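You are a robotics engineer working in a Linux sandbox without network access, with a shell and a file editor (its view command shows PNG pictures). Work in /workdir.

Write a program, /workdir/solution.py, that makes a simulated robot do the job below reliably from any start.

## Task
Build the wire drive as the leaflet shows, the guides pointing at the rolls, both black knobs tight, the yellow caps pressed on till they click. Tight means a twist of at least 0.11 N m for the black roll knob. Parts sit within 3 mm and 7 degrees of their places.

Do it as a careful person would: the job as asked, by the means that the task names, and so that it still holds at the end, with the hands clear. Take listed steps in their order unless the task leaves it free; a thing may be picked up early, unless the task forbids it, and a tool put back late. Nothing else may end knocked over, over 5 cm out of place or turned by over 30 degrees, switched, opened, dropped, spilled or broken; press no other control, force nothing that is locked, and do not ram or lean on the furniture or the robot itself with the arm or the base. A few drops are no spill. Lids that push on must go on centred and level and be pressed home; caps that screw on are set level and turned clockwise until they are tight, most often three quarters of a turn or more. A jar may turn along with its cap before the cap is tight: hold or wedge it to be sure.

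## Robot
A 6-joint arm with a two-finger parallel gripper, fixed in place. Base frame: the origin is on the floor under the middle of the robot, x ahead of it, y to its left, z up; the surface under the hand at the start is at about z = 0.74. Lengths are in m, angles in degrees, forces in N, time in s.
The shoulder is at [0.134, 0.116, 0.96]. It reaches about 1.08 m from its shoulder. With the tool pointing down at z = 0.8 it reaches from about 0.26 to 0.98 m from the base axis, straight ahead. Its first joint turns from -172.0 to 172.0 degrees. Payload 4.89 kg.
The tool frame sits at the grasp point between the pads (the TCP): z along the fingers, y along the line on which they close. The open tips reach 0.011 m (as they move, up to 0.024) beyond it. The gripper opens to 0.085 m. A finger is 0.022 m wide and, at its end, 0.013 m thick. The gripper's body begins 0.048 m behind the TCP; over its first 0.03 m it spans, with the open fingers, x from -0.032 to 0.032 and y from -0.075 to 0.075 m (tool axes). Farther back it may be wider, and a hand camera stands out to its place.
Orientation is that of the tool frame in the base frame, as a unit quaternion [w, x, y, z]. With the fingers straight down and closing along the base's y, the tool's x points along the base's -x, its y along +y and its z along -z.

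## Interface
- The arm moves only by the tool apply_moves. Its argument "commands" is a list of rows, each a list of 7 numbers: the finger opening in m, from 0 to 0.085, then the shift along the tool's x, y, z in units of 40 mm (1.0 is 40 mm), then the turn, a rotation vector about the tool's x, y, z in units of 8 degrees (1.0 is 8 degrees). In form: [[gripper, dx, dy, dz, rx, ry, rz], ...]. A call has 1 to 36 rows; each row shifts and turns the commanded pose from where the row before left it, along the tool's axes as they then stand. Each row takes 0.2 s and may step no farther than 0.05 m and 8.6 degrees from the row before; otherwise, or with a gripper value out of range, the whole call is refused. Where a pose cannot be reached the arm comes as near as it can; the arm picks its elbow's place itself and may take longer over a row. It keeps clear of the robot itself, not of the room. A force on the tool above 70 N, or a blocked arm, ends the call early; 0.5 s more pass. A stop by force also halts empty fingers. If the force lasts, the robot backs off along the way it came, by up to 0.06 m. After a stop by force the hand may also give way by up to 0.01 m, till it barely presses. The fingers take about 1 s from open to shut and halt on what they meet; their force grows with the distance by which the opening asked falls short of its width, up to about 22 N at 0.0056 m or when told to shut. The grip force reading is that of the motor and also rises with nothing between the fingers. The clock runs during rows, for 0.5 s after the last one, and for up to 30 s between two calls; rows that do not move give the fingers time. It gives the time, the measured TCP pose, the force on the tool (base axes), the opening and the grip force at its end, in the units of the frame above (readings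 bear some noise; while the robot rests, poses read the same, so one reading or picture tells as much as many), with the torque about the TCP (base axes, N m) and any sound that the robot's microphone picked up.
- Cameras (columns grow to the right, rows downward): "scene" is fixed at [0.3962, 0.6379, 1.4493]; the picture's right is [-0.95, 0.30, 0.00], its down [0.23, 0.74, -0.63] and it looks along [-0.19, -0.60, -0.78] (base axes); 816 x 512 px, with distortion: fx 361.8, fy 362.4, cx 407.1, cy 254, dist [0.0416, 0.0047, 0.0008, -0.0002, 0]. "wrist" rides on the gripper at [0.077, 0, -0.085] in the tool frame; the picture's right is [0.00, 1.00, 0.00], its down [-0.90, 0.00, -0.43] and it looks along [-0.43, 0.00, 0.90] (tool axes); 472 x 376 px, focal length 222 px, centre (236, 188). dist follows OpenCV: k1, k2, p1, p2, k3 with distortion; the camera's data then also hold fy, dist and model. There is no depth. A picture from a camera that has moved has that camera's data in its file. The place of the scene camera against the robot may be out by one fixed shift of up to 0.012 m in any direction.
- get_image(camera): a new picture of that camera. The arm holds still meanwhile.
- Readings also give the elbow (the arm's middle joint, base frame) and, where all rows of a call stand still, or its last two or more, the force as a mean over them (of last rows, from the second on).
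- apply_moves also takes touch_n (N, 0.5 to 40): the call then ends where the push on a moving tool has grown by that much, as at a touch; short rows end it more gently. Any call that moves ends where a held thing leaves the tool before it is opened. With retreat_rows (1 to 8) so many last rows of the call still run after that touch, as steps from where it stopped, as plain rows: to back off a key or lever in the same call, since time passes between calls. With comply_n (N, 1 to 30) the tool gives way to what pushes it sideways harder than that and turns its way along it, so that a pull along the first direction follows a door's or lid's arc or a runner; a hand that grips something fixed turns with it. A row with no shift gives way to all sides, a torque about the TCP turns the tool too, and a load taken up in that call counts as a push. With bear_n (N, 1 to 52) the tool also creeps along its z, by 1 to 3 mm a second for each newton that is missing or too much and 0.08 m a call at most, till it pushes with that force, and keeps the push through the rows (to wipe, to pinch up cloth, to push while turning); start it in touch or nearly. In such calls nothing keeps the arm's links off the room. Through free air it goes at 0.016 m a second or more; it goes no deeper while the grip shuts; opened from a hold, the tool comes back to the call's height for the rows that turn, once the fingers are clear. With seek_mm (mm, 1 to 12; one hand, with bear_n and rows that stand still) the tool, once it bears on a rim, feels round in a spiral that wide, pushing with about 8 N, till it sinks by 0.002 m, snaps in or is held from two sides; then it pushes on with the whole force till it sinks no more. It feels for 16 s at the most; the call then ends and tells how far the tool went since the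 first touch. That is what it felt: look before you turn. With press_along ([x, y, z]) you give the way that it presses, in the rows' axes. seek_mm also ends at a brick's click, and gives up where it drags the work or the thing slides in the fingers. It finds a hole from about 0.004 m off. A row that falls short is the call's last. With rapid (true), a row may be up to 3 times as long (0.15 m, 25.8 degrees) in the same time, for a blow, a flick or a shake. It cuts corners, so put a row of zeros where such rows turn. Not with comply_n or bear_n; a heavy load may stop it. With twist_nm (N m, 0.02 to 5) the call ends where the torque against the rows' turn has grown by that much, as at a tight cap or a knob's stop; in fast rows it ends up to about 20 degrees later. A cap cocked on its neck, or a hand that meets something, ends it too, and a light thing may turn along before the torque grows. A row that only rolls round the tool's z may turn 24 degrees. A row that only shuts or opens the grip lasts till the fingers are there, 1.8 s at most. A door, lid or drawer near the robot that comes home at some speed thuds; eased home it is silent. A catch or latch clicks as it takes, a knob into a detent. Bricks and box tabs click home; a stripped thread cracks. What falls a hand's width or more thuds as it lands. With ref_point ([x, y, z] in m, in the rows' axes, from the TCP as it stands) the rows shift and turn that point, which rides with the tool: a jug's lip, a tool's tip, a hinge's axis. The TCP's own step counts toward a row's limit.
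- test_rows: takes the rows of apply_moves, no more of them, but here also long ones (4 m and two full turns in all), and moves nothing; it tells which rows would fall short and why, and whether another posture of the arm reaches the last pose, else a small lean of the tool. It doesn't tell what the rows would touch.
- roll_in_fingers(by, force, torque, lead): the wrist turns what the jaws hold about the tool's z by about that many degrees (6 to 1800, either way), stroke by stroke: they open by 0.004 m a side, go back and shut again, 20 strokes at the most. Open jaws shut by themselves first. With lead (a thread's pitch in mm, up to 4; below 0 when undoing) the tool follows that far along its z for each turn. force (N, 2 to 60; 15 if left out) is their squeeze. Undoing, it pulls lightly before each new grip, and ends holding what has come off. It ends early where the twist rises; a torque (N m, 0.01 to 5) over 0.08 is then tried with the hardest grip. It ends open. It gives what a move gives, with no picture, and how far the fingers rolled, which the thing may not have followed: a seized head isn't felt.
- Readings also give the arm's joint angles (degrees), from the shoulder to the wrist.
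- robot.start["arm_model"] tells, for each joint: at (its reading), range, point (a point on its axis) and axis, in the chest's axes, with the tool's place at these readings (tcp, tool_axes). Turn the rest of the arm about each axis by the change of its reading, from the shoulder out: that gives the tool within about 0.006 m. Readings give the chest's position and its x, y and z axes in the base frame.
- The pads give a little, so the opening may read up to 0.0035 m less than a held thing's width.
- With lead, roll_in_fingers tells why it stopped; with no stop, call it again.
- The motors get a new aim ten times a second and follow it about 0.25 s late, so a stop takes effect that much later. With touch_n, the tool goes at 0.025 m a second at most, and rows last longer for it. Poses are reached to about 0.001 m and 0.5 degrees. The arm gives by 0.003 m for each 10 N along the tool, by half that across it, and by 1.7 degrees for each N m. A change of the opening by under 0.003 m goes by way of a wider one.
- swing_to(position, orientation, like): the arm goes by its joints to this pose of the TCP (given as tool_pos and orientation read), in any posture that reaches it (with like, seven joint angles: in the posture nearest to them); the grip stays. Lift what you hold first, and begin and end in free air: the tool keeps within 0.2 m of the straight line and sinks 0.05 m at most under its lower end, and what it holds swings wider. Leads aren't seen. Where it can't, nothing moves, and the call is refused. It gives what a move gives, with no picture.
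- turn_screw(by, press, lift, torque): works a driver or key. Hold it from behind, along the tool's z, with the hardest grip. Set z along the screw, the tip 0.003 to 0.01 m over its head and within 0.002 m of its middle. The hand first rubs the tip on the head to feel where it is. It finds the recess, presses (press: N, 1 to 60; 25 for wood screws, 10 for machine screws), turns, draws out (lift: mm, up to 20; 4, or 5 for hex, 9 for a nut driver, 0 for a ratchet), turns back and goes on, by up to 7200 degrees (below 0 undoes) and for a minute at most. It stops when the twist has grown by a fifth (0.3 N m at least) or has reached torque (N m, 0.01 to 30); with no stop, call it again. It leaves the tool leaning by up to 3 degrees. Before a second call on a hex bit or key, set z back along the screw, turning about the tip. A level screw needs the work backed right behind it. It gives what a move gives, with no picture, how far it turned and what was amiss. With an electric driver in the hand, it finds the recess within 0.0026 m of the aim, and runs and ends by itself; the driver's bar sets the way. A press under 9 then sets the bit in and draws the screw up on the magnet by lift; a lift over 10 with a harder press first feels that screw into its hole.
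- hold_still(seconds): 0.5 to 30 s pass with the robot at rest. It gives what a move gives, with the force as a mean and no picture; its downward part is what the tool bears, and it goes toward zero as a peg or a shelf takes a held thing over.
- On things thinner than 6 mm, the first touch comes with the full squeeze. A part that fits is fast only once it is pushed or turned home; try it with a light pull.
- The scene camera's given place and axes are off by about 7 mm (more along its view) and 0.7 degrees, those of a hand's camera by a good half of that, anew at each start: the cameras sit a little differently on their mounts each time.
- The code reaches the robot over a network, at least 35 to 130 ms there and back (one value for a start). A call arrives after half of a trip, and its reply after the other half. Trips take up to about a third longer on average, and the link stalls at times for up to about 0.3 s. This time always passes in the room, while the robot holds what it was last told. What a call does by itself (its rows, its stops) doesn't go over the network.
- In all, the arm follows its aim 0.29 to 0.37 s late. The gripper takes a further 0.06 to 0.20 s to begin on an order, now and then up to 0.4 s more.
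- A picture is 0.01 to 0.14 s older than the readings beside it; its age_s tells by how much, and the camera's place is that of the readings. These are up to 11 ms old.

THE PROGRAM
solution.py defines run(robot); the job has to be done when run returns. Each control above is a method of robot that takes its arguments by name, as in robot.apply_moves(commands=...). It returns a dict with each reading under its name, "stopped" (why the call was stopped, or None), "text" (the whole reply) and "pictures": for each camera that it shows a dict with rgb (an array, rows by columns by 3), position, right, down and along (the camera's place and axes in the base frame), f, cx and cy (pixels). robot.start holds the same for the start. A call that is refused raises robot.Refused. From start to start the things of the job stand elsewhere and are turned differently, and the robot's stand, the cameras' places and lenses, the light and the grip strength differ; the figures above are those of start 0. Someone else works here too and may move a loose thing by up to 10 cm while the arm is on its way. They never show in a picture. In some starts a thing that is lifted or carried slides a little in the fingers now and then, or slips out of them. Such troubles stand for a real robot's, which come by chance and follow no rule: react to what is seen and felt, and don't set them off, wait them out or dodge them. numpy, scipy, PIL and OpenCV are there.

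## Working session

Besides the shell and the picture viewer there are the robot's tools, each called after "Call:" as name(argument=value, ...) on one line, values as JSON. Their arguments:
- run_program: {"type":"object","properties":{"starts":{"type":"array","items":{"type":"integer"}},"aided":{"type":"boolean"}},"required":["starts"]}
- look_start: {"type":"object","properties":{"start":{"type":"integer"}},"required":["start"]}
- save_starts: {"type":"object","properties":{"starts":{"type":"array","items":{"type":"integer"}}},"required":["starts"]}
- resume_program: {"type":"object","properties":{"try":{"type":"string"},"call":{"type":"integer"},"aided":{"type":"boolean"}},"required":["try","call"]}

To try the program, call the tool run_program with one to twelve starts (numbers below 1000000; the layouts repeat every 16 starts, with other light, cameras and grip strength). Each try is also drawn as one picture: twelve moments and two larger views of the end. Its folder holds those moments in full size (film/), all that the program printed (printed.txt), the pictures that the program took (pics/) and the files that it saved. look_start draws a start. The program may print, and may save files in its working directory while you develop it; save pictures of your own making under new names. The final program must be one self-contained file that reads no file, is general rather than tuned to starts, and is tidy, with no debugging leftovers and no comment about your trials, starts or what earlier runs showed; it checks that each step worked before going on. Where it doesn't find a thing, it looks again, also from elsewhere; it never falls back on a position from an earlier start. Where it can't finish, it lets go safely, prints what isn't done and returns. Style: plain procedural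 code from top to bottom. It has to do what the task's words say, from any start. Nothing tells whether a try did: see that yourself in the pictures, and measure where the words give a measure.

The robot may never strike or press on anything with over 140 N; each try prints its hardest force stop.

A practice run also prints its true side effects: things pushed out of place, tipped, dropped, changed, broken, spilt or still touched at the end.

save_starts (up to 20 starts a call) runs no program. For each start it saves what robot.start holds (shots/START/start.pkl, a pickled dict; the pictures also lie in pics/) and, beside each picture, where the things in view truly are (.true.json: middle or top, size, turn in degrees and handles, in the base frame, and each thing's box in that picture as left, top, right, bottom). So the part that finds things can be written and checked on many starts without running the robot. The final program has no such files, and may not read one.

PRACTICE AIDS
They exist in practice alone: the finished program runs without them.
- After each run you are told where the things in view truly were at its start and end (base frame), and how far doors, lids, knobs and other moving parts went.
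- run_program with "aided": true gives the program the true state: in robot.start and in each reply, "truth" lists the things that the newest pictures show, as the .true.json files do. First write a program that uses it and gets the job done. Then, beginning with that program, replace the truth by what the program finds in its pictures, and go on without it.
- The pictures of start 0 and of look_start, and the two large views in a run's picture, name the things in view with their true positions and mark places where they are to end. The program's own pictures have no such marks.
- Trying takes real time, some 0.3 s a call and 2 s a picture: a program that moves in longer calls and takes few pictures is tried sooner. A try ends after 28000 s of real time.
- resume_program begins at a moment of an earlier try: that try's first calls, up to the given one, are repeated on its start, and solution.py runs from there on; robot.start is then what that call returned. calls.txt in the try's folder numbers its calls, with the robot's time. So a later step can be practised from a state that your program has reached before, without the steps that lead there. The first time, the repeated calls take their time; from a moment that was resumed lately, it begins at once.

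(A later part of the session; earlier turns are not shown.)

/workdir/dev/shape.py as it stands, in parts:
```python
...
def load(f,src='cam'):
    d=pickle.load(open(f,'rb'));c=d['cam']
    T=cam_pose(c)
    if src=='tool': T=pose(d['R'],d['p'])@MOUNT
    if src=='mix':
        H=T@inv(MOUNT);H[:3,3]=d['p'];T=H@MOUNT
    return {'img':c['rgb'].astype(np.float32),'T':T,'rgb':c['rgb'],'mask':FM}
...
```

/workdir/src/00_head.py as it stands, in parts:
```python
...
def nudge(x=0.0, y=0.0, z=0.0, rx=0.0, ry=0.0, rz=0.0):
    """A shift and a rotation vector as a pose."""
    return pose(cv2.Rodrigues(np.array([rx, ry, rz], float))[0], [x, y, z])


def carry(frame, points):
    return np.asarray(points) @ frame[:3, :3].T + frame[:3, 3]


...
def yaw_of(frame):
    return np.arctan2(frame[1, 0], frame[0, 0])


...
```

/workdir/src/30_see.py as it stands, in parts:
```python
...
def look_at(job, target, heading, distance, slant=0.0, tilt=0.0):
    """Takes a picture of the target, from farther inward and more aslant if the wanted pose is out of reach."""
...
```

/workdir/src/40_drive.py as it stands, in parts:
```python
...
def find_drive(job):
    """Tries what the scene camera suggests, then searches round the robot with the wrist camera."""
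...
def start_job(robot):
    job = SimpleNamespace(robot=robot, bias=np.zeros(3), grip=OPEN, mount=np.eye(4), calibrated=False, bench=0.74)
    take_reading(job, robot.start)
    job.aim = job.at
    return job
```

```bash
cd /workdir; cat src/00_head.py src/10_shapes.py src/20_arm.py
```

```text
"""Builds the four-roll wire drive in the order of its leaflet.

The wrist camera finds the drive and is calibrated on it. Each part is then found on the bench, gripped, measured
in the fingers, felt into its seat and checked. Shapes are given in mm, all else is in m, radians and N.
The drive's frame lies on its plate, midway between the roll studs: x to the torch, y away from the robot, z up.
"""
from types import SimpleNamespace

import cv2
import numpy as np
from numpy.linalg import inv, norm
from scipy.spatial import ConvexHull
from scipy.spatial.transform import Rotation

DEG = np.pi / 180
UP = np.array([0.0, 0.0, 1.0])


# ---------------------------------------------------------------- poses

def pose(rotation, position):
    frame = np.eye(4)
    frame[:3, :3], frame[:3, 3] = rotation, position
    return frame


def nudge(x=0.0, y=0.0, z=0.0, rx=0.0, ry=0.0, rz=0.0):
    """A shift and a rotation vector as a pose."""
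    return pose(cv2.Rodrigues(np.array([rx, ry, rz], float))[0], [x, y, z])


def carry(frame, points):
    return np.asarray(points) @ frame[:3, :3].T + frame[:3, 3]


def wrap(angle):
    return (angle + np.pi) % (2 * np.pi) - np.pi


def yaw_of(frame):
    return np.arctan2(frame[1, 0], frame[0, 0])


def tool_pose(position, heading, tilt=0.0):
    """Fingers down, leaning by tilt toward the heading and closing across it; the camera rides behind them."""
    return nudge(*position, rz=heading) @ nudge(ry=np.pi - tilt)


def heading_of(tool):
    return np.arctan2(-tool[0, 1], tool[1, 1])


def tilt_of(tool):
    return np.arctan2(-tool[2, 0], -tool[2, 2])


# ---------------------------------------------------------------- shapes, each made of convex solids

def prism(outline, z0, z1):
    return np.array([[x, y, z] for z in (z0, z1) for x, y in outline], float)


def box(x0, x1, y0, y1, z0, z1):
    return prism([(x0, y0), (x1, y0), (x1, y1), (x0, y1)], z0, z1)


def post(x, y, *rings):
    """An upright solid of revolution through rings of (height, radius)."""
    turns = np.arange(32) * np.pi / 16
    return np.array([[x + r * np.cos(a), y + r * np.sin(a), z] for z, r in rings for a in turns])


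def bore(x, y, z, radius):
    """The mouth of a hole, as a thin disc."""
    return post(x, y, (z - 0.3, radius), (z + 0.02, radius))


def rod(*rings):
    """A solid of revolution about x."""
    return post(0, 0, *rings)[:, [2, 0, 1]]


def cradle(start, end, floor, top):
    """A U-shaped rest along x."""
    wall = prism([(10.3, 0), (5.4, 0), (5.4, top - 3), (7, top), (10.3, top)], start, end)[:, [2, 0, 1]]
    return [box(start, end, -10.2, 10.2, 0, floor), wall, wall * [1, -1, 1]]


def make_shape(*pieces):
    """Edges and face planes of pieces of (material, corners)."""
    ends, normals, planes = [], [], []
    solids = [corners / 1000 for _, corners in pieces]
    for solid in solids:
        hull = ConvexHull(solid)
        for a, (face, neighbours) in enumerate(zip(hull.simplices, hull.neighbors)):
            for k, b in enumerate(neighbours):
                if a < b and hull.equations[a, :3] @ hull.equations[b, :3] < 0.9999:
                    ends.append(solid[np.delete(face, k)])
                    normals.append(hull.equations[[a, b], :3])
        planes.append(np.unique(hull.equations.round(6), axis=0))
    normals = np.array(normals)
    return SimpleNamespace(materials=[material for material, _ in pieces], solids=solids, planes=planes,
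                           corners=np.vstack(solids), ends=np.array(ends), normals=normals,
                           sharp=(normals[:, 0] * normals[:, 1]).sum(1) < 0.8)


def drive_shape():
    middle = [box(-110.4, 110.4, -47.8, 115, -7, 0), post(0, -21.2, (0, 3.85), (20.3, 3.85), (21.3, 2.9)),
              box(-11.2, 11.2, 26.1, 28.8, 0, 6.6), box(-5.2, 5.2, 8.2, 10.9, 0, 6.6)]
    half = [box(4.4, 89.5, 48.3, 75.3, 0, 9.7), box(8.5, 11.2, 15.4, 26.1, 0, 6.6),
            post(32, 0, (0, 4.8), (21.9, 4.8)), post(32, 0, (21.9, 2.7), (29.6, 2.7), (30.3, 2)),
            post(16, 64.2, (9.7, 3.9), (33.9, 3.9), (34.8, 3))]
    half += [solid + [0, 18.5, 0] for solid in cradle(76.2, 95.9, 10.5, 18.5)]
    half += [solid[:, [1, 0, 2]] + [70, 0, 0] for solid in cradle(84.7, 107.5, 12.6, 21.2)]
    return make_shape(*[("steel", solid) for solid in middle + half + [solid * [-1, 1, 1] for solid in half]])


def guide_shape(material):
    return make_shape((material, rod((-28, 6.8), (-12.4, 6.8))), (material, rod((-12.4, 4.6), (8.4, 4.6))),
                      (material, rod((8.4, 6.8), (17, 6.8), (28, 1.9))))


def arm_shape(material, side):
    tab = [(7.9, -12.9), (30.1, -12.9), (21, -36.6), (11.2, -36.6), (7.9, -30)]
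    pieces = [("steel", post(16, -29.7, (0.4, 14.2), (12, 14.2))), (material, post(0, 0, (0, 9.7), (15.5, 9.7))),
              (material, box(7.9, 71.6, -12.9, 1.6, 0, 15.5)), (material, prism(tab, 13, 15.5)),
              ("hole", bore(0, 0, 15.5, 4.3)), ("steel", post(16, -29.7, (15.5, 4.3), (18, 4.3)))]
    return make_shape(*[(name, solid * [side, 1, 1]) for name, solid in pieces])


DRIVE = drive_shape()
DRIVE_HEIGHT = 0.072  # of its plate over the bench
DRIVE_ROOM = make_shape(("steel", box(-112, 112, -49, 116, -9, 2)), ("steel", box(-98, 98, -38, 116, 0, 44)),
                        ("steel", box(-76, 76, -61, 116, -72, 0)), ("black", box(-150, 0, -12, 46, -72, -9)))
SHAPES = {
    "block": make_shape(("brass", box(-8, 8, -6.9, 6.9, 0, 29)), ("black", post(0, 0, (29, 3.8), (31.8, 3.8)))),
    "pinion": make_shape(("brass", post(0, 0, (0, 14), (10, 14))), ("brass", post(0, 0, (10, 8), (20.4, 8))),
                         ("hole", bore(0, 0, 20.4, 4.4))),
    "gear": make_shape(("black", post(0, 0, (0, 24.8), (9, 24.8))), ("black", post(0, 0, (9, 9), (21, 9))),
                       ("steel", bore(0, 0, 21, 8.95)), ("hole", bore(0, 0, 21.02, 5.3))),
    "roll": make_shape(("steel", post(0, 0, (0, 18.3), (11.5, 18.3))), ("hole", bore(0, 0, 11.5, 9.5))),
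    "blue guide": guide_shape("blue"),
    "brass guide": guide_shape("brass"),
    "knob": make_shape(("black", post(0, 0, (0, 11.7), (8, 11.7))), ("black", post(0, 0, (8, 12.4), (17.3, 12.4)))),
    "red arm": arm_shape("red", -1),
    "green arm": arm_shape("green", 1),
    "tensioner": make_shape(("orange", rod((-28, 7.3), (-13.5, 7.3))), ("steel", rod((-13.5, 5), (10.8, 5))),
                            ("steel", rod((10.8, 7), (19.2, 7))), ("steel", rod((19.2, 3.3), (27.5, 3.3)))),
    "cap": make_shape(("yellow", post(0, 0, (0, 8), (11.5, 8)))),
}


def tip_depth(opening):
    """How far the fingertips reach beyond the TCP; their links swing them outward as they shut."""
    return np.sqrt(0.0575 ** 2 - (opening / 2 - 0.0057) ** 2) - 0.033


def hand_solids(opening):
    """The pads, links and palm of the gripper in the tool's frame."""
    y, z = 500 * opening, 1000 * tip_depth(opening)
    sides = [(11, [(y, z), (y + 8, z), (y + 8, z - 38), (y, z - 38)]),
             (14, [(y + 6, z - 17), (y + 13, z - 17), (y + 33, z - 48), (y + 30, z - 58), (y + 1, z - 46)]),
             (20, [(y + 1, z - 40), (y + 14, z - 40), (y + 14, z - 52), (20, -80), (6, -75)]),
             (14, [(y + 33, z - 48), (y + 18, z - 52), (45, -90), (70, -90), (66, -62)])]
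    finger = [prism(outline, -width, width)[:, [2, 0, 1]] for width, outline in sides]
    palm = [box(-21, 21, -22, 22, -80, -62), box(-38, 38, -42, 42, -100, -76)]
    return [solid / 1000 for solid in finger + [solid * [1, -1, 1] for solid in finger] + palm]


# ---------------------------------------------------------------- moving the arm

OPEN = 0.085
SHOULDER = np.array([0.06, 0.0, 0.96])
ROLL_LIMIT = 172 * DEG


def swivel(point):
    """The first joint's angle with the wrist over this point."""
    x, y, _ = point - SHOULDER
    return np.arctan2(y, x) - np.arcsin(0.134 / max(np.hypot(x, y), 0.2))


def reachable(tool, spare=0.012):
    """Whether the arm is long enough, with some to spare, and the wrist can roll that far."""
    wrist = tool[:3, 3] - 0.242 * tool[:3, 2]
    angle = swivel(wrist)
    side = np.array([-np.sin(angle), np.cos(angle), 0])
    link = np.cross(side, tool[:3, 2])
    link /= norm(link)
    stretch = norm(wrist + 0.1 * link - 0.134 * side - SHOULDER)
    return 0.22 < stretch < 0.817 - spare and link @ tool[:3, 0] > np.cos(ROLL_LIMIT + 0.2 * DEG)


def take_reading(job, reply):
    w, x, y, z = reply["orientation"]
    job.reply = reply
    job.at = pose(Rotation.from_quat([x, y, z, w]).as_matrix(), reply["tool_pos"] + job.bias)
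    return reply


def send(job, poses, rest=0, **options):
    """Moves through poses that lie a row apart, then rests for some rows. Returns why it stopped, if it did."""
    rows = []
    for target in poses:
        step = inv(job.aim) @ target
        turn = Rotation.from_matrix(step[:3, :3]).as_rotvec()
        rows.append([job.grip, *(step[:3, 3] / 0.04).tolist(), *(turn / (8 * DEG)).tolist()])
        job.aim = target
    rows += [[job.grip, 0, 0, 0, 0, 0, 0]] * rest
    for first in range(0, len(rows), 36):
        if take_reading(job, job.robot.apply_moves(commands=rows[first:first + 36], **options))["stopped"]:
            break
    if job.reply["stopped"] or "bear_n" in options or norm(job.at[:3, 3] - job.aim[:3, 3]) > 0.012:
        job.aim = job.at
    return job.reply["stopped"]


def path(start, end, step=0.045):
    """Poses along a straight line; the heading turns the way that the wrist's range allows."""
    a, b = start[:3, 3], end[:3, 3]
    roll_a, roll_b = wrap(heading_of(start) - swivel(a)), wrap(heading_of(end) - swivel(b))
    tilt_a, tilt_b = tilt_of(start), tilt_of(end)
    turn = abs(roll_b - roll_a + swivel(b) - swivel(a)) + abs(tilt_b - tilt_a)
    count = int(max(norm(b - a) / step, turn / (7 * DEG))) + 1
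    while True:
        poses = [start]
        for s in np.arange(1, count + 1) / count:
            point = a + s * (b - a)
            heading = swivel(point) + roll_a + s * (roll_b - roll_a)
            poses.append(tool_pose(point, heading, tilt_a + s * (tilt_b - tilt_a)))
        if all(np.trace(p[:3, :3].T @ q[:3, :3]) > 1 + 2 * np.cos(8.3 * DEG) for p, q in zip(poses, poses[1:])):
            return poses[1:]
        count += 1


def move(job, *targets, step=0.045, rest=0, **options):
    poses = [job.aim]
    for target in targets:
        poses += path(poses[-1], target, step)
    return send(job, poses[1:], rest, **options)


def settle(job, target, within=0.0006, tries=4):
    """Moves to a pose in free air and trims what the readings show to be amiss."""
    for _ in range(tries):
        if move(job, target, rest=2):
            return
        miss = inv(target) @ job.at
        turn = Rotation.from_matrix(miss[:3, :3]).as_rotvec()
        job.aim = target @ nudge(*miss[:3, 3] * 0.7, *turn * 0.5)
        if norm(job.at[:2, 3] - target[:2, 3]) < within and norm(turn) < 0.5 * DEG:
            return


def raised(tool, height):
    """The pose at no less than this height."""
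    return nudge(z=max(height - tool[2, 3], 0)) @ tool


def drawn_in(tool):
    """The pose, moved toward the robot till it is within reach."""
    inward = (SHOULDER - tool[:3, 3]) * [1, 1, 0]
    for distance in np.arange(0, 0.3, 0.005):
        nearer = nudge(*inward * distance / norm(inward)) @ tool
        if reachable(nearer, 0.004):
            return nearer
    return tool


def travel(job, target, rest=2):
    """Goes up, across above everything on the bench, and down."""
    height = job.bench + 0.155
    corners = [drawn_in(raised(job.aim, height)), drawn_in(raised(target, height)), target]
    poses = [job.aim]
    for corner in corners:
        if norm(corner - poses[-1]) > 1e-4:
            poses += [drawn_in(p) for p in path(poses[-1], corner, 0.04)]
    stopped = send(job, poses[1:], rest)
    if stopped:
        raise RuntimeError("the arm was stopped on its way: " + stopped)


def set_grip(job, opening):
    job.grip = float(np.clip(opening, 0, OPEN))
    send(job, [], rest=3)
```

```bash
cd /workdir; cat src/30_see.py src/40_drive.py; cat dev/lib.py
```

```text
# ---------------------------------------------------------------- pictures and shapes in them

MOUNT = nudge(0.077, 0, -0.085, ry=-25.45 * DEG) @ nudge(rz=np.pi / 2)


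def camera_pose(shot):
    axes = np.column_stack([shot["right"], shot["down"], shot["along"]])
    return pose(Rotation.from_matrix(axes).as_matrix(), shot["position"])


def project(picture, frame, points):
    """The pixels of points whose frame is given in the camera's."""
    seen = carry(frame, points)
    flat = seen[:, :2] / np.maximum(seen[:, 2:], 0.005)
    return flat * (1 + picture.bulge * (flat ** 2).sum(1, keepdims=True)) * picture.focal + picture.centre


def paint(canvas, pixels, value):
    outline = cv2.convexHull(np.clip(pixels * 16, -1e6, 1e6).round().astype(np.int32))
    cv2.fillConvexPoly(canvas, outline, value, shift=4)


def make_picture(shot):
    rgb = np.asarray(shot["rgb"], np.float32)
    return SimpleNamespace(rgb=rgb, given=camera_pose(shot), focal=shot["f"], bulge=shot.get("dist", [0])[0],
                           centre=np.array([shot["cx"], shot["cy"]]) - 0.5, covered=np.zeros(rgb.shape[:2], bool))


def wrist_picture(job, shot, opening):
    """A picture with the pose of the tool that took it and the pixels that the hand covers."""
    picture = make_picture(shot)
    picture.tool = picture.given @ inv(MOUNT)
    picture.camera = picture.given @ job.mount
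    covered = np.zeros(picture.covered.shape, np.uint8)
    for solid in hand_solids(opening):
        paint(covered, project(picture, inv(MOUNT @ job.mount), solid), 1)
    margin = 5 if job.calibrated else 21
    picture.covered = cv2.dilate(covered, np.ones((margin, margin), np.uint8)) > 0
    return picture


def snap(job):
    """Takes a wrist picture. The camera's pose is the finer reading, so the tool's readings are tied to it."""
    picture = wrist_picture(job, job.robot.get_image(camera="wrist")["pictures"]["wrist"], job.reply["opening"])
    change = picture.tool[:3, 3] - job.at[:3, 3]
    job.bias = job.bias + change
    job.at, job.aim = nudge(*change) @ job.at, nudge(*change) @ job.aim
    return picture


def view_pose(job, target, heading, distance, slant=0.0, tilt=0.0):
    """The tool's pose with the camera at this distance from the target, looking at it slant off the vertical."""
    ray = [np.sin(slant) * np.cos(heading), np.sin(slant) * np.sin(heading), -np.cos(slant)]
    tool = tool_pose(target - distance * np.array(ray), heading, tilt) @ nudge(*-MOUNT[:3, 3])
    return raised(tool, job.bench + 0.145)


def look_at(job, target, heading, distance, slant=0.0, tilt=0.0):
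    """Takes a picture of the target, from farther inward and more aslant if the wanted pose is out of reach."""
    outward = np.arctan2(target[1], target[0] - SHOULDER[0])
    views = [view_pose(job, target, heading, distance, slant, tilt)]
    views += [view_pose(job, target, outward, distance, a * DEG, max(a - 10, 0) * DEG) for a in range(10, 55, 5)]
    travel(job, next((view for view in views if reachable(view)), drawn_in(views[-1])))
    return snap(job)


def in_view(picture, pixels, margin=4):
    rows, columns = picture.covered.shape
    inside = ((pixels >= margin) & (pixels < [columns - 1 - margin, rows - 1 - margin])).all(1)
    x, y = pixels[inside].round().astype(int).T
    inside[inside] = ~picture.covered[y, x]
    return inside


def behind(shape, points, eye):
    """Which points the shape hides from the eye."""
    hidden = np.zeros(len(points), bool)
    rays = eye - points
    for planes in shape.planes:
        gap = points @ planes[:, :3].T + planes[:, 3] + 5e-5
        rate = rays @ planes[:, :3].T
        crossing = -gap / np.where(np.abs(rate) < 1e-12, 1e-12, rate)
        hidden |= np.where(rate >= 0, crossing, 1).min(1) > np.maximum(np.where(rate < 0, crossing, 0).max(1), 0)
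    return hidden


def outline(picture, shape, frame):
    """Points on the shape's visible edges, with their pixels and the edges' normals in the picture."""
    eye = inv(frame)[:3, 3]
    facing = np.einsum("ijk,ik->ij", shape.normals, eye - shape.ends[:, 0]) > 0
    ends = shape.ends[(facing[:, 0] != facing[:, 1]) | (shape.sharp & facing[:, 0])]
    lengths = norm(ends[:, 1] - ends[:, 0], axis=1)
    marks = np.cumsum(lengths)
    spots = np.arange(0, marks[-1], max(marks[-1] / 1500, norm(eye) / picture.focal))
    edge = np.searchsorted(marks, spots)
    along = (ends[edge, 1] - ends[edge, 0]) / lengths[edge, None]
    points = ends[edge, 0] + along * (marks[edge] - spots)[:, None]
    pixels = project(picture, frame, points)
    tangents = (project(picture, frame, points + 1e-5 * along) - pixels) * norm(eye) / picture.focal / 1e-5
    keep = in_view(picture, pixels) & (norm(tangents, axis=1) > 0.3)
    keep[keep] = ~behind(shape, points[keep], eye)
    normals = tangents[keep, ::-1] * [1, -1]
    return points[keep], pixels[keep], normals / norm(normals, axis=1, keepdims=True)


def sample(image, pixels):
    return cv2.remap(image, pixels.astype(np.float32), None, cv2.INTER_CUBIC, borderMode=cv2.BORDER_REPLICATE)


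def best_shift(picture, pixels, normals, reach):
    """The shift in the picture that lays an outline on the most contrast."""
    steps = np.arange(-reach, reach + 1)
    shifts = np.stack(np.meshgrid(steps, steps), -1).reshape(-1, 2)
    few = slice(None, None, len(pixels) // 400 + 1)
    spots, across = pixels[few, None] + shifts, 0.8 * normals[few, None]
    contrast = norm(sample(picture.rgb, spots + across) - sample(picture.rgb, spots - across), axis=2)
    return shifts[(contrast / (contrast + 30)).mean(0).argmax()]


def nearest_edges(picture, pixels, normals, spread):
    """For each pixel, the offset along its normal to the likeliest edge, and how clear that edge is (0 to 1)."""
    steps = np.arange(-np.ceil(2.5 * spread) - 1, np.ceil(2.5 * spread) + 1.1, 0.5)
    lines = pixels[:, None] + steps[:, None] * normals[:, None]
    aside = 0.8 * normals[:, None, ::-1] * [1, -1]
    profile = (sample(picture.rgb, lines - aside) + sample(picture.rgb, lines) + sample(picture.rgb, lines + aside)) / 3
    slope = norm(profile[:, 2:] - profile[:, :-2], axis=2)
    left, middle, right = slope[:, :-2], slope[:, 1:-1], slope[:, 2:]
    peaks = (middle > left) & (middle >= right) & (middle > 4)
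    offsets = steps[2:-2] + 0.25 * peaks * (left - right) / np.minimum(left - 2 * middle + right, -1e-6)
    clarity = peaks * middle / (middle + 25)
    best = np.arange(len(pixels)), (clarity * np.exp(-0.3 * (offsets / spread) ** 2)).argmax(1)
    return offsets[best], clarity[best]


def fit_edges(shape, pictures, frame_in, spreads, reach=0, first=None):
    """Finds the numbers x, each about as small as its spread, for which frame_in(picture, x) lays the shape's
    edges on those of the pictures. Returns them and the support, the share of the outline that is found."""
    spreads = np.array(spreads, float)
    x = np.zeros(len(spreads)) if first is None else np.array(first, float)
    support = 0.0
    for spread in (2, 1.5, 1, 0.7, 0.6, 0.5):
        slopes, gaps, clarities = [], [], []
        for picture in pictures:
            points, pixels, normals = outline(picture, shape, frame_in(picture, x))
            if len(points) < 10:
                continue
            shift = best_shift(picture, pixels, normals, reach) if reach else np.zeros(2)
            offsets, clarity = nearest_edges(picture, pixels + shift, normals, spread)
            moved = [project(picture, frame_in(picture, x + 1e-6 * unit), points) for unit in np.eye(len(x))]
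            slopes.append(((np.array(moved) - pixels) * normals).sum(2).T * spreads / 1e-6)
            gaps.append(offsets + normals @ shift)
            clarities.append(clarity)
        if not slopes:
            return x, 0.0
        slopes, gaps, clarity = np.vstack(slopes), np.concatenate(gaps), np.concatenate(clarities)
        misses = np.zeros(len(gaps)) if reach else gaps
        for _ in range(6):
            weighted = slopes.T * clarity / (1 + 1.7 * (misses / spread) ** 2) ** 2
            change = np.linalg.solve(weighted @ slopes + np.eye(len(x)), weighted @ gaps - x / spreads)
            misses = gaps - slopes @ change
        x, reach = x + change * spreads, 0
        support = np.mean(clarity * (np.abs(misses) < 0.7))
    return x, support


# ---------------------------------------------------------------- finding the drive

PLATE_MIDDLE = np.array([0, 0.0336, 0])


def plate_guesses(picture, height, middle, span, cell):
    """Poses of the drive where the picture shows a grey rectangle of its plate's size amid wood, best first."""
    steps = np.arange(-span, span, cell)
    grid = np.stack(np.meshgrid(middle[0] + steps, middle[1] + steps, [height]), -1)[:, :, 0]
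    frame = inv(picture.given)
    pixels = project(picture, frame, grid.reshape(-1, 3))
    seen = (in_view(picture, pixels, 1) & (carry(frame, grid.reshape(-1, 3))[:, 2] > 0.05)).reshape(grid.shape[:2])
    rgb = np.maximum(sample(picture.rgb, np.clip(pixels, -9, 9999).reshape(*grid.shape[:2], 2)), 0) + 8
    warmth = np.clip(np.log(rgb[..., 0] / rgb[..., 2]), -0.1, 0.45)
    layers = np.dstack([seen, seen * warmth, seen * warmth ** 2, seen * np.log(rgb[..., 1])]).astype(np.float32)
    x, y = np.meshgrid(*2 * [np.arange(-round(0.17 / cell), round(0.17 / cell) + 1) * cell])
    scores, yaws = [], np.arange(0, 180, 4) * DEG
    for yaw in yaws:
        outside = np.maximum(np.abs(x * np.cos(yaw) + y * np.sin(yaw)) - 0.110,
                             np.abs(y * np.cos(yaw) - x * np.sin(yaw)) - 0.081)
        means = []
        for zone in (outside < 0, (outside < 0) & (outside > -0.015), (outside > 0) & (outside < 0.015)):
            sums = cv2.filter2D(layers, -1, np.float32(zone / zone.sum()), borderType=cv2.BORDER_CONSTANT)
            means.append(np.moveaxis(sums / np.maximum(sums[..., :1], 0.6), 2, 0))
        plate, rim, around = means
        unevenness = np.sqrt(np.maximum(plate[2] - plate[1] ** 2, 0))
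        odd_brightness = np.maximum(np.abs(plate[3] - around[3] + 0.25) - 0.35, 0)
        score = around[1] - rim[1] - unevenness - odd_brightness
        scores.append(np.where(np.minimum(plate[0], around[0]) > 0.999, score, -1))
    scores = np.array(scores) - (np.abs(norm(grid[..., :2], axis=2) - 0.68) > 0.33)
    guesses = []
    while len(guesses) < 3 and scores.max() > 0.03:
        k, row, column = np.unravel_index(scores.argmax(), scores.shape)
        centre = grid[row, column]
        yaw = yaws[k] + np.pi * (centre[1] * np.cos(yaws[k]) < centre[0] * np.sin(yaws[k]))
        guesses.append(nudge(*centre, rz=yaw) @ nudge(*-PLATE_MIDDLE))
        scores[:, norm(grid - centre, axis=2) < 0.15] = -1
    return guesses


def measure_drive(job, guess):
    """Fits the drive's pose and the camera's mounting together, to views from several sides."""
    centre = carry(guess, PLATE_MIDDLE)
    picture = look_at(job, centre, yaw_of(guess) + np.pi / 2, 0.3, 8 * DEG)
    guesses = plate_guesses(picture, centre[2], centre, 0.3, 0.003)
    if not guesses:
        return False
    drive, pictures, x = guesses[0], [picture], None

    def frame_in(picture, x):
        return inv(picture.given @ nudge(*x[4:])) @ drive @ nudge(*x[:3], rz=x[3])

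    spreads = [0.01, 0.01, 0.005, 0.05, 0.003, 0.003, 0.006, 0.008, 0.008, 0.008]
    x, support = fit_edges(DRIVE, pictures, frame_in, spreads, reach=8)
    x, support = fit_edges(DRIVE, pictures, frame_in, spreads, first=x)
    if support < 0.25:
        return False
    for turn, distance, slant, tilt in [(0, 0.18, 38, 24), (90, 0.18, 15, 0), (90, 0.18, 38, 24), (0, 0.17, -4, -22),
                                        (-90, 0.18, 15, 0), (-90, 0.18, 38, 24)]:
        heading = yaw_of(drive) + (90 + turn) * DEG
        pictures.append(look_at(job, carry(drive, [0, 0.025, 0]), heading, distance, slant * DEG, tilt * DEG))
        x, support = fit_edges(DRIVE, pictures, frame_in, spreads, reach=9, first=x)
    x, support = fit_edges(DRIVE, pictures, frame_in, spreads, first=x)
    if support < 0.25:
        return False
    job.drive, job.mount, job.calibrated = drive @ nudge(*x[:3], rz=x[3]), nudge(*x[4:]), True
    job.bench = job.drive[2, 3] - DRIVE_HEIGHT
    return True


def find_drive(job):
    """Tries what the scene camera suggests, then searches round the robot with the wrist camera."""
    height = job.bench + DRIVE_HEIGHT
    scene = make_picture(job.robot.start["pictures"]["scene"])
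    if any(measure_drive(job, guess) for guess in plate_guesses(scene, height, [0, 0], 1.15, 0.006)):
        return
    first = np.arctan2(*job.robot.start["tool_pos"][1::-1])
    for turn in (0, 35, -35, 70, -70, 105, -105):
        azimuth = np.clip(first + turn * DEG, -130 * DEG, 140 * DEG)
        centre = np.array([0.68 * np.cos(azimuth), 0.68 * np.sin(azimuth), height])
        picture = look_at(job, centre, azimuth, 0.42, 15 * DEG)
        if any(measure_drive(job, guess) for guess in plate_guesses(picture, height, centre, 0.6, 0.005)):
            return
    raise RuntimeError("the drive was not found")


def start_job(robot):
    job = SimpleNamespace(robot=robot, bias=np.zeros(3), grip=OPEN, mount=np.eye(4), calibrated=False, bench=0.74)
    take_reading(job, robot.start)
    job.aim = job.at
    return job


import glob,json,pickle,sys,time,os
for _f in sorted(glob.glob('/workdir/src/*.py')): exec(compile(open(_f).read(),_f,'exec'))
np.set_printoptions(suppress=True,linewidth=170,precision=4)
def shot_of(path):
    c=json.load(open(path.replace('.png','.json')));c={k:(np.array(v) if isinstance(v,list) else v) for k,v in c.items()}
    c['rgb']=cv2.imread(path)[:,:,::-1].copy();return c
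def overlay(pic,items,z=3,crop=None):
    uv=[outline(pic,s,f)[1] for s,f in items];uv=np.vstack(uv) if uv else np.zeros((0,2))
    lo,hi=(np.array(crop[:2]),np.array(crop[2:])) if crop is not None else (np.zeros(2,int),np.array(pic.rgb.shape[1::-1]))
    rgb=pic.rgb.copy();m=pic.covered.astype(np.uint8);rgb[(m-cv2.erode(m,np.ones((3,3))))>0]=(0,255,255)
    im=cv2.resize(rgb[lo[1]:hi[1],lo[0]:hi[0],::-1].astype(np.uint8),None,fx=z,fy=z,interpolation=cv2.INTER_CUBIC)
    for q in (uv-lo+.5)*z-.5: cv2.circle(im,(int(round(q[0])),int(round(q[1]))),1 if z>2.5 else 0,(255,0,255),-1)
    return im
```

```bash
cd /workdir; ls runs start0 start0/pics shots/0 shots/0/pics; cat solution.py | head -50; cat shots/0/pics/*scene*.true.json | head -60
```

```text
runs:
002_start1
003_start0
004_start0
005_start5
006_start5
007_start16
007_start21
008_start16
008_start5

shots/0:
pics
start.pkl

shots/0/pics:
000_scene.json
000_scene.png
000_scene.true.json
000_wrist.json
000_wrist.png
000_wrist.true.json

start0:
pics

start0/pics:
000_scene.json
000_scene.png
000_wrist.json
000_wrist.png
import numpy as np, cv2, json, pickle, time
from scipy.spatial.transform import Rotation as Rot
S={}
def note(r):
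    S['r']=r; S['p']=np.array(r['tool_pos'],float); q=r['orientation']; S['R']=Rot.from_quat([q[1],q[2],q[3],q[0]]).as_matrix()
    return r
def down(yaw,tilt=0):
    return Rot.from_euler('z',yaw,degrees=True).as_matrix()@Rot.from_euler('y',-tilt,degrees=True).as_matrix()@np.diag([-1.,1,-1])
def rows_to(p0,R0,p1,R1,g,step=0.045,turn=8):
    rv=Rot.from_matrix(R0.T@R1).as_rotvec()
    n=max(1,int(np.ceil(np.linalg.norm(p1-p0)/step)),int(np.ceil(np.degrees(np.linalg.norm(rv))/turn)))
    rows=[];R=R0
    for i in range(n):
        rows.append([g,*(R.T@(p1-p0)/n/0.04),*(np.degrees(rv)/n/8)])
        R=R@Rot.from_rotvec(rv/n).as_matrix()
    return [[float(x) for x in r] for r in rows]
def go(robot,p,R,g,step=0.045,turn=8,**kw):
    rows=rows_to(S['p'],S['R'],np.array(p,float),R,g,step,turn)
    for i in range(0,len(rows),36):
        r=note(robot.apply_moves(commands=rows[i:i+36],**kw))
        if r['stopped']: print('STOP',r['stopped']);break
    return r
def snap(robot,name):
    r=robot.get_image(camera='wrist'); c=r['pictures']['wrist']
    pickle.dump({'cam':c,'p':S['p'],'R':S['R'],'truth':r.get('truth')},open(name+'.pkl','wb'))
    return c
def gc(robot,p,R,g,step=0.045,turn=8,**kw):
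    rows=rows_to(S['cp'],S['cR'],np.array(p,float),R,g,step,turn)
    for i in range(0,len(rows),36):
        r=note(robot.apply_moves(commands=rows[i:i+36],**kw))
        if r['stopped']: print('STOP',r['stopped']);break
    S['cp']=np.array(p,float);S['cR']=R
    return r
def err(): return ((S['p']-S['cp'])*1000).round(1),np.degrees(Rot.from_matrix(S['R']@S['cR'].T).as_rotvec()).round(2)

def run(robot):
    np.set_printoptions(suppress=True)
    note(robot.start);S['cp']=S['p'];S['cR']=S['R']
    C,h=(np.array([0.337,0.540,.815]),43) if S['p'][1]>0 else (np.array([0.662,0.02,.815]),0)
    k=0
    for yaw,tilt,dist,row in [(0,0,.35,130),(0,0,.22,100),(0,0,.17,130),(0,25,.2,188),(60,0,.17,150),(90,0,.30,110),(90,25,.19,188),(160,0,.17,150),(160,0,.28,120),(0,-25,.18,150),(-90,0,.16,150),(-90,25,.25,188),(-150,0,.19,130)]:
        R=down(h+yaw,tilt)
        al=R@(np.array([-0.43,0,0.903])+(row-188)/222*np.array([-0.903,0,-0.43]));al/=np.linalg.norm(al)
        p=C-al*dist-R@np.array([0.077,0,-0.085]);p[2]=max(p[2],.875)
        if k==9: gc(robot,S['cp'],down(h+60),.085)
        r=gc(robot,p,R,0.085)
        r=note(robot.hold_still(seconds=0.5))
        snap(robot,f'd{k}');k+=1
    gc(robot,C+[0,0,.1],down(h-60),.085)
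    gc(robot,C+[0,0,.1],down(h),.085)
{"time_s": 0.0, "things": [{"name": "small pinion", "centre": [0.543, 0.122, 0.75], "size": [0.028, 0.028, 0.021], "yaw": -98.0, "tilt": 0, "foot_top_z": [0.74, 0.761], "box": [265, 292, 280, 306]}, {"name": "guide block", "centre": [0.526, 0.182, 0.756], "size": [0.016, 0.014, 0.033], "yaw": 26.0, "tilt": 0, "foot_top_z": [0.74, 0.773], "box": [275, 310, 288, 324]}, {"name": "blue inlet guide", "centre": [0.845, 0.142, 0.747], "size": [0.056, 0.014, 0.014], "yaw": 168.0, "tilt": 0, "foot_top_z": [0.74, 0.755], "box": [102, 339, 135, 348]}, {"name": "brass outlet guide", "centre": [0.77, -0.167, 0.747], "size": [0.056, 0.014, 0.014], "yaw": -81.0, "tilt": 0, "foot_top_z": [0.74, 0.755], "box": [169, 221, 176, 232]}, {"name": "large gear", "centre": [0.807, 0.029, 0.751], "size": [0.047, 0.047, 0.022], "yaw": -55.0, "tilt": 0, "foot_top_z": [0.74, 0.761], "box": [133, 285, 160, 306]}, {"name": "feed roll", "centre": [0.605, 0.306, 0.746], "size": [0.037, 0.037, 0.012], "yaw": -50.0, "tilt": 0, "foot_top_z": [0.74, 0.752], "box": [233, 374, 256, 396]}, {"name": "red pressure arm", "centre": [0.704, 0.24, 0.749], "size": [0.082, 0.054, 0.019], "yaw": 32.0, "tilt": 0, "foot_top_z": [0.74, 0.759], "box": [170, 353, 217, 393]}, {"name": "orange tensioner", "centre": [0.694, -0.315, 0.747], "size": [0.056, 0.015, 0.015], "yaw": 23.0, "tilt": 0, "foot_top_z": [0.74, 0.755], "box": [196, 184, 217, 196]}, {"name": "large gear", "centre": [0.821, -0.073, 0.751], "size": [0.047, 0.047, 0.022], "yaw": -70.0, "tilt": 0, "foot_top_z": [0.74, 0.761], "box": [133, 253, 160, 272]}, {"name": "feed roll", "centre": [0.552, -0.236, 0.746], "size": [0.037, 0.037, 0.012], "yaw": 30.0, "tilt": 0, "foot_top_z": [0.74, 0.752], "box": [252, 193, 268, 204]}, {"name":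 "green pressure arm", "centre": [0.674, -0.186, 0.749], "size": [0.082, 0.054, 0.019], "yaw": 70.0, "tilt": 0, "foot_top_z": [0.74, 0.759], "box": [204, 206, 229, 224]}, {"name": "orange tensioner", "centre": [0.885, -0.115, 0.747], "size": [0.056, 0.015, 0.015], "yaw": 88.0, "tilt": 0, "foot_top_z": [0.74, 0.755], "box": [112, 245, 124, 266]}, {"name": "black roll knob", "centre": [0.671, 0.369, 0.749], "size": [0.025, 0.025, 0.019], "yaw": 170.0, "tilt": 0, "foot_top_z": [0.74, 0.759], "box": [195, 421, 214, 439]}, {"name": "yellow pivot cap", "centre": [0.569, 0.397, 0.747], "size": [0.016, 0.016, 0.014], "yaw": 51.0, "tilt": 0, "foot_top_z": [0.74, 0.754], "box": [261, 421, 272, 433]}, {"name": "black roll knob", "centre": [0.695, -0.379, 0.749], "size": [0.025, 0.025, 0.019], "yaw": 150.0, "tilt": 0, "foot_top_z": [0.74, 0.759], "box": [202, 170, 212, 180]}, {"name": "yellow pivot cap", "centre": [0.78, -0.295, 0.747], "size": [0.016, 0.016, 0.014], "yaw": -38.0, "tilt": 0, "foot_top_z": [0.74, 0.754], "box": [169, 196, 178, 203]}]}
```

View /workdir/start0/pics/000_scene.png

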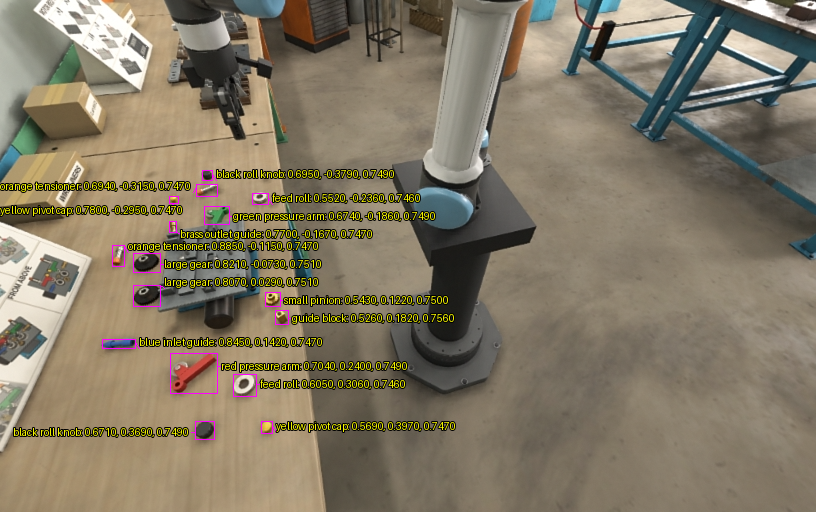

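```bash
cd /workdir; cat > dev/build.sh <<'EOF'
#!/bin/bash
# usage: dev/build.sh [hook files...]   (no hook = the real program)
cd /workdir
cat src/*.py "$@" > solution.py
python3 -m py_compile solution.py && wc -l solution.py
EOF
chmod +x dev/build.sh
cat > dev/t4.py <<'EOF'
exec(open('/workdir/dev/lib.py').read())
D="0(.64,.03,-92) 1(.49,.52,-44) 2(.33,.54,-40) 3(.39,.58,-44) 4(.54,-.31,-135) 5(.32,.50,-45) 6(.40,.54,-44) 7(.44,.54,-48) 8(.60,-.43,-140) 9(.57,-.20,-136) 10(.34,.44,-36) 11(.42,.40,-44) 12(.71,.18,-92) 13(.33,.39,-44) 14(.50,0,-88) 15(.39,.31,-44)"
im=np.full((500,1300,3),255,np.uint8)
for e in D.split():
    k,r=e.split('(');x,y,a=map(float,r[:-1].split(','))
    T=inv(nudge(x,y,0,rz=a*DEG))
    th={}
    for f in glob.glob(f'shots/{k}/pics/*.true.json'):
        for t in json.load(open(f))['things']: th[tuple(t['centre'])]=t
    P=carry(T,[t['centre'] for t in th.values()])
    print(k,len(P),P.min(0)[:2].round(2),P.max(0)[:2].round(2), 'robot',carry(T,[0,0,0])[:2].round(2))
    for p in P: cv2.circle(im,(int(650+p[0]*1000),int(330-p[1]*1000)),3,(0,0,255),-1)
cv2.rectangle(im,(540,215),(760,378),(0,0,0))
cv2.imwrite('v/spread.png',im)
EOF
python3 dev/t4.py
```

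```text
0 16 [-0.36 -0.12] [0.41 0.25] robot [ 0.05 -0.64]
1 16 [-0.48 -0.06] [0.46 0.21] robot [ 0.01 -0.71]
2 16 [-0.37 -0.11] [0.4  0.29] robot [ 0.09 -0.63]
3 16 [-0.49 -0.11] [0.48 0.2 ] robot [ 0.12 -0.69]
4 16 [-0.34 -0.35] [0.36 0.49] robot [ 0.16 -0.6 ]
5 16 [-0.47 -0.11] [0.51 0.22] robot [ 0.13 -0.58]
6 16 [-0.38 -0.06] [0.44 0.2 ] robot [ 0.09 -0.67]
7 14 [-0.39 -0.1 ] [0.46 0.24] robot [ 0.11 -0.69]
8 15 [-0.44 -0.1 ] [0.47 0.31] robot [ 0.18 -0.72]
9 16 [-0.47 -0.1 ] [0.41 0.21] robot [ 0.27 -0.54]
10 16 [-0.42 -0.11] [0.44 0.3 ] robot [-0.02 -0.56]
11 16 [-0.43 -0.09] [0.44 0.26] robot [-0.02 -0.58]
12 16 [-0.44 -0.05] [0.46 0.22] robot [ 0.2 -0.7]
13 16 [-0.49 -0.08] [0.32 0.27] robot [ 0.03 -0.51]
14 16 [-0.34 -0.05] [0.42 0.23] robot [-0.02 -0.5 ]
15 16 [-0.41 -0.05] [0.44 0.28] robot [-0.07 -0.49]
```

View /workdir/v/spread.png

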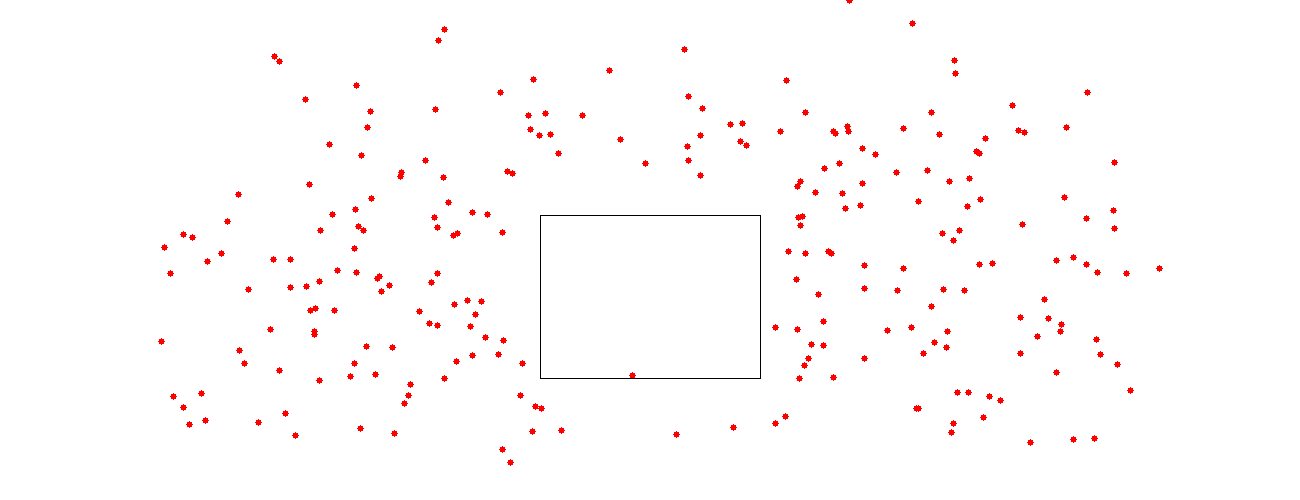

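```bash
cd /workdir; mkdir -p hooks; cat > hooks/h1.py <<'EOF'
import pickle, time
_fit = fit_edges
def fit_edges(*a, **k):
    x, s = _fit(*a, **k)
    print('fit', len(a[1]), (x[:7]*1000).round(1), round(s, 3))
    return x, s
def run(robot):
    np.set_printoptions(suppress=True, linewidth=200)
    job = start_job(robot)
    t = time.process_time()
    find_drive(job)
    print('drive', job.drive[:3, 3].round(4), round(yaw_of(job.drive)/DEG, 2), 'mount', (job.mount[:3, 3]*1000).round(1), 'cpu', round(time.process_time()-t), 'clock', job.reply['clock'])
    for u in (-0.39, -0.13, 0.13, 0.39):
        look_at(job, carry(job.drive, [u, 0.07, -DRIVE_HEIGHT]), yaw_of(job.drive)+np.pi/2, 0.33, 8*DEG, -12*DEG)
    pickle.dump((job.drive, job.mount), open('cal.pkl', 'wb'))
EOF
dev/build.sh hooks/h1.py
```

```text
560 solution.py
```

Call:
run_program(starts=[0,4,8], aided=true)

```text
start 0: the program ran to its end; ended at 58 s after 22 calls; force stops 0; side effects: none; picture: runs/009_start0/film.png
truly, at the start (base frame, m): small pinion middle [0.543, 0.122, 0.75], turned -98.0 degrees; guide block middle [0.526, 0.182, 0.756], turned 26.0 degrees; blue inlet guide middle [0.845, 0.142, 0.747], turned 168.0 degrees; brass outlet guide middle [0.77, -0.167, 0.747], turned -81.0 degrees; large gear middle [0.807, 0.029, 0.751], turned -55.0 degrees; feed roll middle [0.605, 0.306, 0.746], turned -50.0 degrees; red pressure arm middle [0.704, 0.24, 0.749], turned 32.0 degrees; orange tensioner middle [0.694, -0.315, 0.747], turned 23.0 degrees; large gear middle [0.821, -0.073, 0.751], turned -70.0 degrees; feed roll middle [0.552, -0.236, 0.746], turned 30.0 degrees; green pressure arm middle [0.674, -0.186, 0.749], turned 70.0 degrees; orange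 tensioner middle [0.885, -0.115, 0.747], turned 88.0 degrees; black roll knob middle [0.671, 0.369, 0.749], turned 170.0 degrees; yellow pivot cap middle [0.569, 0.397, 0.747], turned 51.0 degrees; black roll knob middle [0.695, -0.379, 0.749], turned 150.0 degrees; yellow pivot cap middle [0.78, -0.295, 0.747], turned -38.0 degrees
truly, at the end (base frame, m): small pinion middle [0.543, 0.122, 0.75], turned -98.0 degrees; guide block middle [0.526, 0.182, 0.756], turned 26.0 degrees; blue inlet guide middle [0.845, 0.142, 0.747], turned 168.0 degrees; brass outlet guide middle [0.77, -0.167, 0.747], turned -81.0 degrees; large gear middle [0.807, 0.029, 0.751], turned -55.0 degrees; feed roll middle [0.605, 0.306, 0.746], turned -50.0 degrees; red pressure arm middle [0.704, 0.24, 0.749], turned 32.0 degrees; orange tensioner middle [0.694, -0.315, 0.747], turned 23.0 degrees; large gear middle [0.821, -0.073, 0.751], turned -70.0 degrees; feed roll middle [0.552, -0.236, 0.746], turned 30.0 degrees; green pressure arm middle [0.674, -0.186, 0.749], turned 70.0 degrees; orange tensioner middle [0.885, -0.115, 0.747], turned 88.0 degrees; black roll knob middle [0.671, 0.369, 0.749], turned 170.0 degrees; yellow pivot cap middle [0.569, 0.397, 0.747], turned 51.0 degrees; black roll knob middle [0.695, -0.379, 0.749], turned 150.0 degrees; yellow pivot cap middle [0.78, -0.295, 0.747], turned -38.0 degrees
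fit 1 [ -0.9   0.2  -2.4 -29.9  -0.1   0.4  -3.1] 0.544
fit 1 [ -1.1  -0.1  -2.5 -30.   -0.1   0.4  -3.3] 0.551
fit 2 [ -2.3  -0.6  -0.7 -28.   -0.    0.7  -5.2] 0.532
fit 3 [ -0.8   0.3  -0.  -30.   -1.2   1.8  -5.1] 0.534
fit 4 [ -0.8   0.3   0.2 -29.7  -1.2   2.   -5.3] 0.532
fit 5 [ -0.8   0.2   0.  -30.2  -0.9   1.8  -5.2] 0.537
fit 6 [ -0.8   0.3   0.  -29.7  -1.1   1.8  -5.3] 0.541
fit 7 [ -0.7   0.3   0.1 -29.   -1.2   1.8  -5.3] 0.545
fit 7 [ -0.7   0.3   0.1 -29.1  -1.2   1.8  -5.3] 0.545
drive [0.6287 0.0195 0.8121] -89.66 mount [-1.2  1.8 -5.3] cpu 22 clock 41.8

start 4: the program ran to its end; ended at 62 s after 22 calls; force stops 0; side effects: none; picture: runs/009_start4/film.png
truly, at the start (base frame, m): small pinion middle [0.447, -0.255, 0.75], turned 49.0 degrees; guide block middle [0.763, -0.232, 0.756], turned 59.0 degrees; blue inlet guide middle [0.654, -0.151, 0.747], turned -29.0 degrees; brass outlet guide middle [0.633, -0.457, 0.747], turned 90.0 degrees; large gear middle [0.657, 0.059, 0.751], turned 153.0 degrees; feed roll middle [0.47, 0.119, 0.746], turned -44.0 degrees; red pressure arm middle [0.545, -0.118, 0.749], turned -49.0 degrees; orange tensioner middle [0.752, -0.465, 0.747], turned 85.0 degrees; large gear middle [0.466, -0.492, 0.751], turned 152.0 degrees; feed roll middle [0.442, -0.725, 0.746], turned 16.0 degrees; green pressure arm middle [0.804, -0.741, 0.749], turned 3.0 degrees; orange tensioner middle [0.76, -0.657, 0.747], turned -20.0 degrees; black roll knob middle [0.49, 0.003, 0.749], turned -71.0 degrees; yellow pivot cap middle [0.586, -0.009, 0.747], turned -173.0 degrees; black roll knob middle [0.632, -0.684, 0.749], turned 44.0 degrees; yellow pivot cap middle [0.495, -0.663, 0.747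], turned 75.0 degrees
truly, at the end (base frame, m): small pinion middle [0.447, -0.255, 0.75], turned 49.0 degrees; guide block middle [0.763, -0.232, 0.756], turned 59.0 degrees; blue inlet guide middle [0.654, -0.151, 0.747], turned -29.0 degrees; brass outlet guide middle [0.633, -0.457, 0.747], turned 90.0 degrees; large gear middle [0.657, 0.059, 0.751], turned 153.0 degrees; feed roll middle [0.47, 0.119, 0.746], turned -44.0 degrees; red pressure arm middle [0.545, -0.118, 0.749], turned -49.0 degrees; orange tensioner middle [0.752, -0.465, 0.747], turned 85.0 degrees; large gear middle [0.466, -0.492, 0.751], turned 152.0 degrees; feed roll middle [0.442, -0.725, 0.746], turned 16.0 degrees; green pressure arm middle [0.804, -0.741, 0.749], turned 3.0 degrees; orange tensioner middle [0.76, -0.657, 0.747], turned -20.0 degrees; black roll knob middle [0.49, 0.003, 0.749], turned -71.0 degrees; yellow pivot cap middle [0.586, -0.009, 0.747], turned -173.0 degrees; black roll knob middle [0.632, -0.684, 0.749], turned 44.0 degrees; yellow pivot cap middle [0.495, -0.663, 0.747], turned 75.0 degrees
fit 1 [ 1.4  2.2 -0.4 29.1 -0.2 -0.  -0.8] 0.713
fit 1 [ 1.4  2.2 -0.4 29.2 -0.2 -0.1 -0.8] 0.715
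fit 2 [ 6.3  6.7 -2.3 31.   3.7  3.6  3. ] 0.676
fit 3 [ 6.8  6.2 -0.2 31.7  3.2  4.8  1.1] 0.676
fit 4 [ 6.9  6.2 -0.2 32.5  3.1  4.6  1.1] 0.675
fit 5 [ 6.8  6.2  0.2 33.4  3.2  5.2  0.9] 0.669
fit 6 [ 6.9  6.1  0.1 36.   3.2  5.1  0.9] 0.669
fit 7 [ 6.9  6.2  0.2 36.5  3.   5.1  0.8] 0.669
fit 7 [ 6.9  6.2  0.2 36.5  3.   5.1  0.8] 0.669
drive [ 0.5294 -0.3309  0.8122] -89.91 mount [3.  5.1 0.8] cpu 22 clock 45.0

start 8: the program ran to its end; ended at 60 s after 22 calls; force stops 0; side effects: none; picture: runs/009_start8/film.png
truly, at the start (base frame, m): small pinion middle [0.802, -0.516, 0.75], turned -67.0 degrees; guide block middle [0.831, -0.287, 0.756], turned 38.0 degrees; brass outlet guide middle [0.596, -0.833, 0.747], turned -119.0 degrees; large gear middle [0.965, -0.366, 0.751], turned -16.0 degrees; feed roll middle [0.882, -0.075, 0.746], turned -37.0 degrees; red pressure arm middle [0.639, -0.298, 0.749], turned -121.0 degrees; orange tensioner middle [0.544, -0.579, 0.747], turned 48.0 degrees; large gear middle [0.54, -0.709, 0.751], turned 64.0 degrees; feed roll middle [0.374, -0.603, 0.746], turned 131.0 degrees; green pressure arm middle [0.457, -0.53, 0.749], turned -11.0 degrees; orange tensioner middle [0.461, -0.777, 0.747], turned -18.0 degrees; black roll knob middle [0.729, -0.186, 0.749], turned 101.0 degrees; yellow pivot cap middle [0.891, -0.242, 0.747], turned -143.0 degrees; black roll knob middle [0.318, -0.707, 0.749], turned -64.0 degrees; yellow pivot cap middle [0.22, -0.704, 0.747], turned -85.0 degrees
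truly, at the end (base frame, m): small pinion middle [0.802, -0.516, 0.75], turned -67.0 degrees; guide block middle [0.831, -0.287, 0.756], turned 38.0 degrees; brass outlet guide middle [0.596, -0.833, 0.747], turned -119.0 degrees; large gear middle [0.965, -0.366, 0.751], turned -16.0 degrees; feed roll middle [0.882, -0.075, 0.746], turned -37.0 degrees; red pressure arm middle [0.639, -0.298, 0.749], turned -121.0 degrees; orange tensioner middle [0.544, -0.579, 0.747], turned 48.0 degrees; large gear middle [0.54, -0.709, 0.751], turned 64.0 degrees; feed roll middle [0.374, -0.603, 0.746], turned 131.0 degrees; green pressure arm middle [0.457, -0.53, 0.749], turned -11.0 degrees; orange tensioner middle [0.461, -0.777, 0.747], turned -18.0 degrees; black roll knob middle [0.729, -0.186, 0.749], turned 101.0 degrees; yellow pivot cap middle [0.891, -0.242, 0.747], turned -143.0 degrees; black roll knob middle [0.318, -0.707, 0.749], turned -64.0 degrees; yellow pivot cap middle [0.22, -0.704, 0.747], turned -85.0 degrees; carton of wire liners middle [0.626, -1.064, 0.77], turned -139.0 degrees
fit 1 [ 0.2  2.5  4.3 20.7 -0.  -0.9  5.2] 0.646
fit 1 [ 0.3  4.3  5.1 21.  -0.  -1.1  5.9] 0.648
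fit 2 [ 2.5  9.   0.9 16.4  0.2  3.5 10.9] 0.64
fit 3 [-1.4 11.9  0.4 16.3  4.2  4.5 13.3] 0.642
fit 4 [-1.4 12.   0.2 16.5  4.1  4.3 13.4] 0.644
fit 5 [-1.5 12.   0.3 13.8  4.1  4.4 13.3] 0.643
fit 6 [-1.5 12.   0.3 14.2  3.9  4.4 13.3] 0.646
fit 7 [-1.5 12.   0.4 13.9  3.9  4.3 13.2] 0.642
fit 7 [-1.5 12.   0.4 14.   3.9  4.3 13.2] 0.642
drive [ 0.6001 -0.4314  0.8124] -135.2 mount [ 3.9  4.3 13.2] cpu 22 clock 43.1
```

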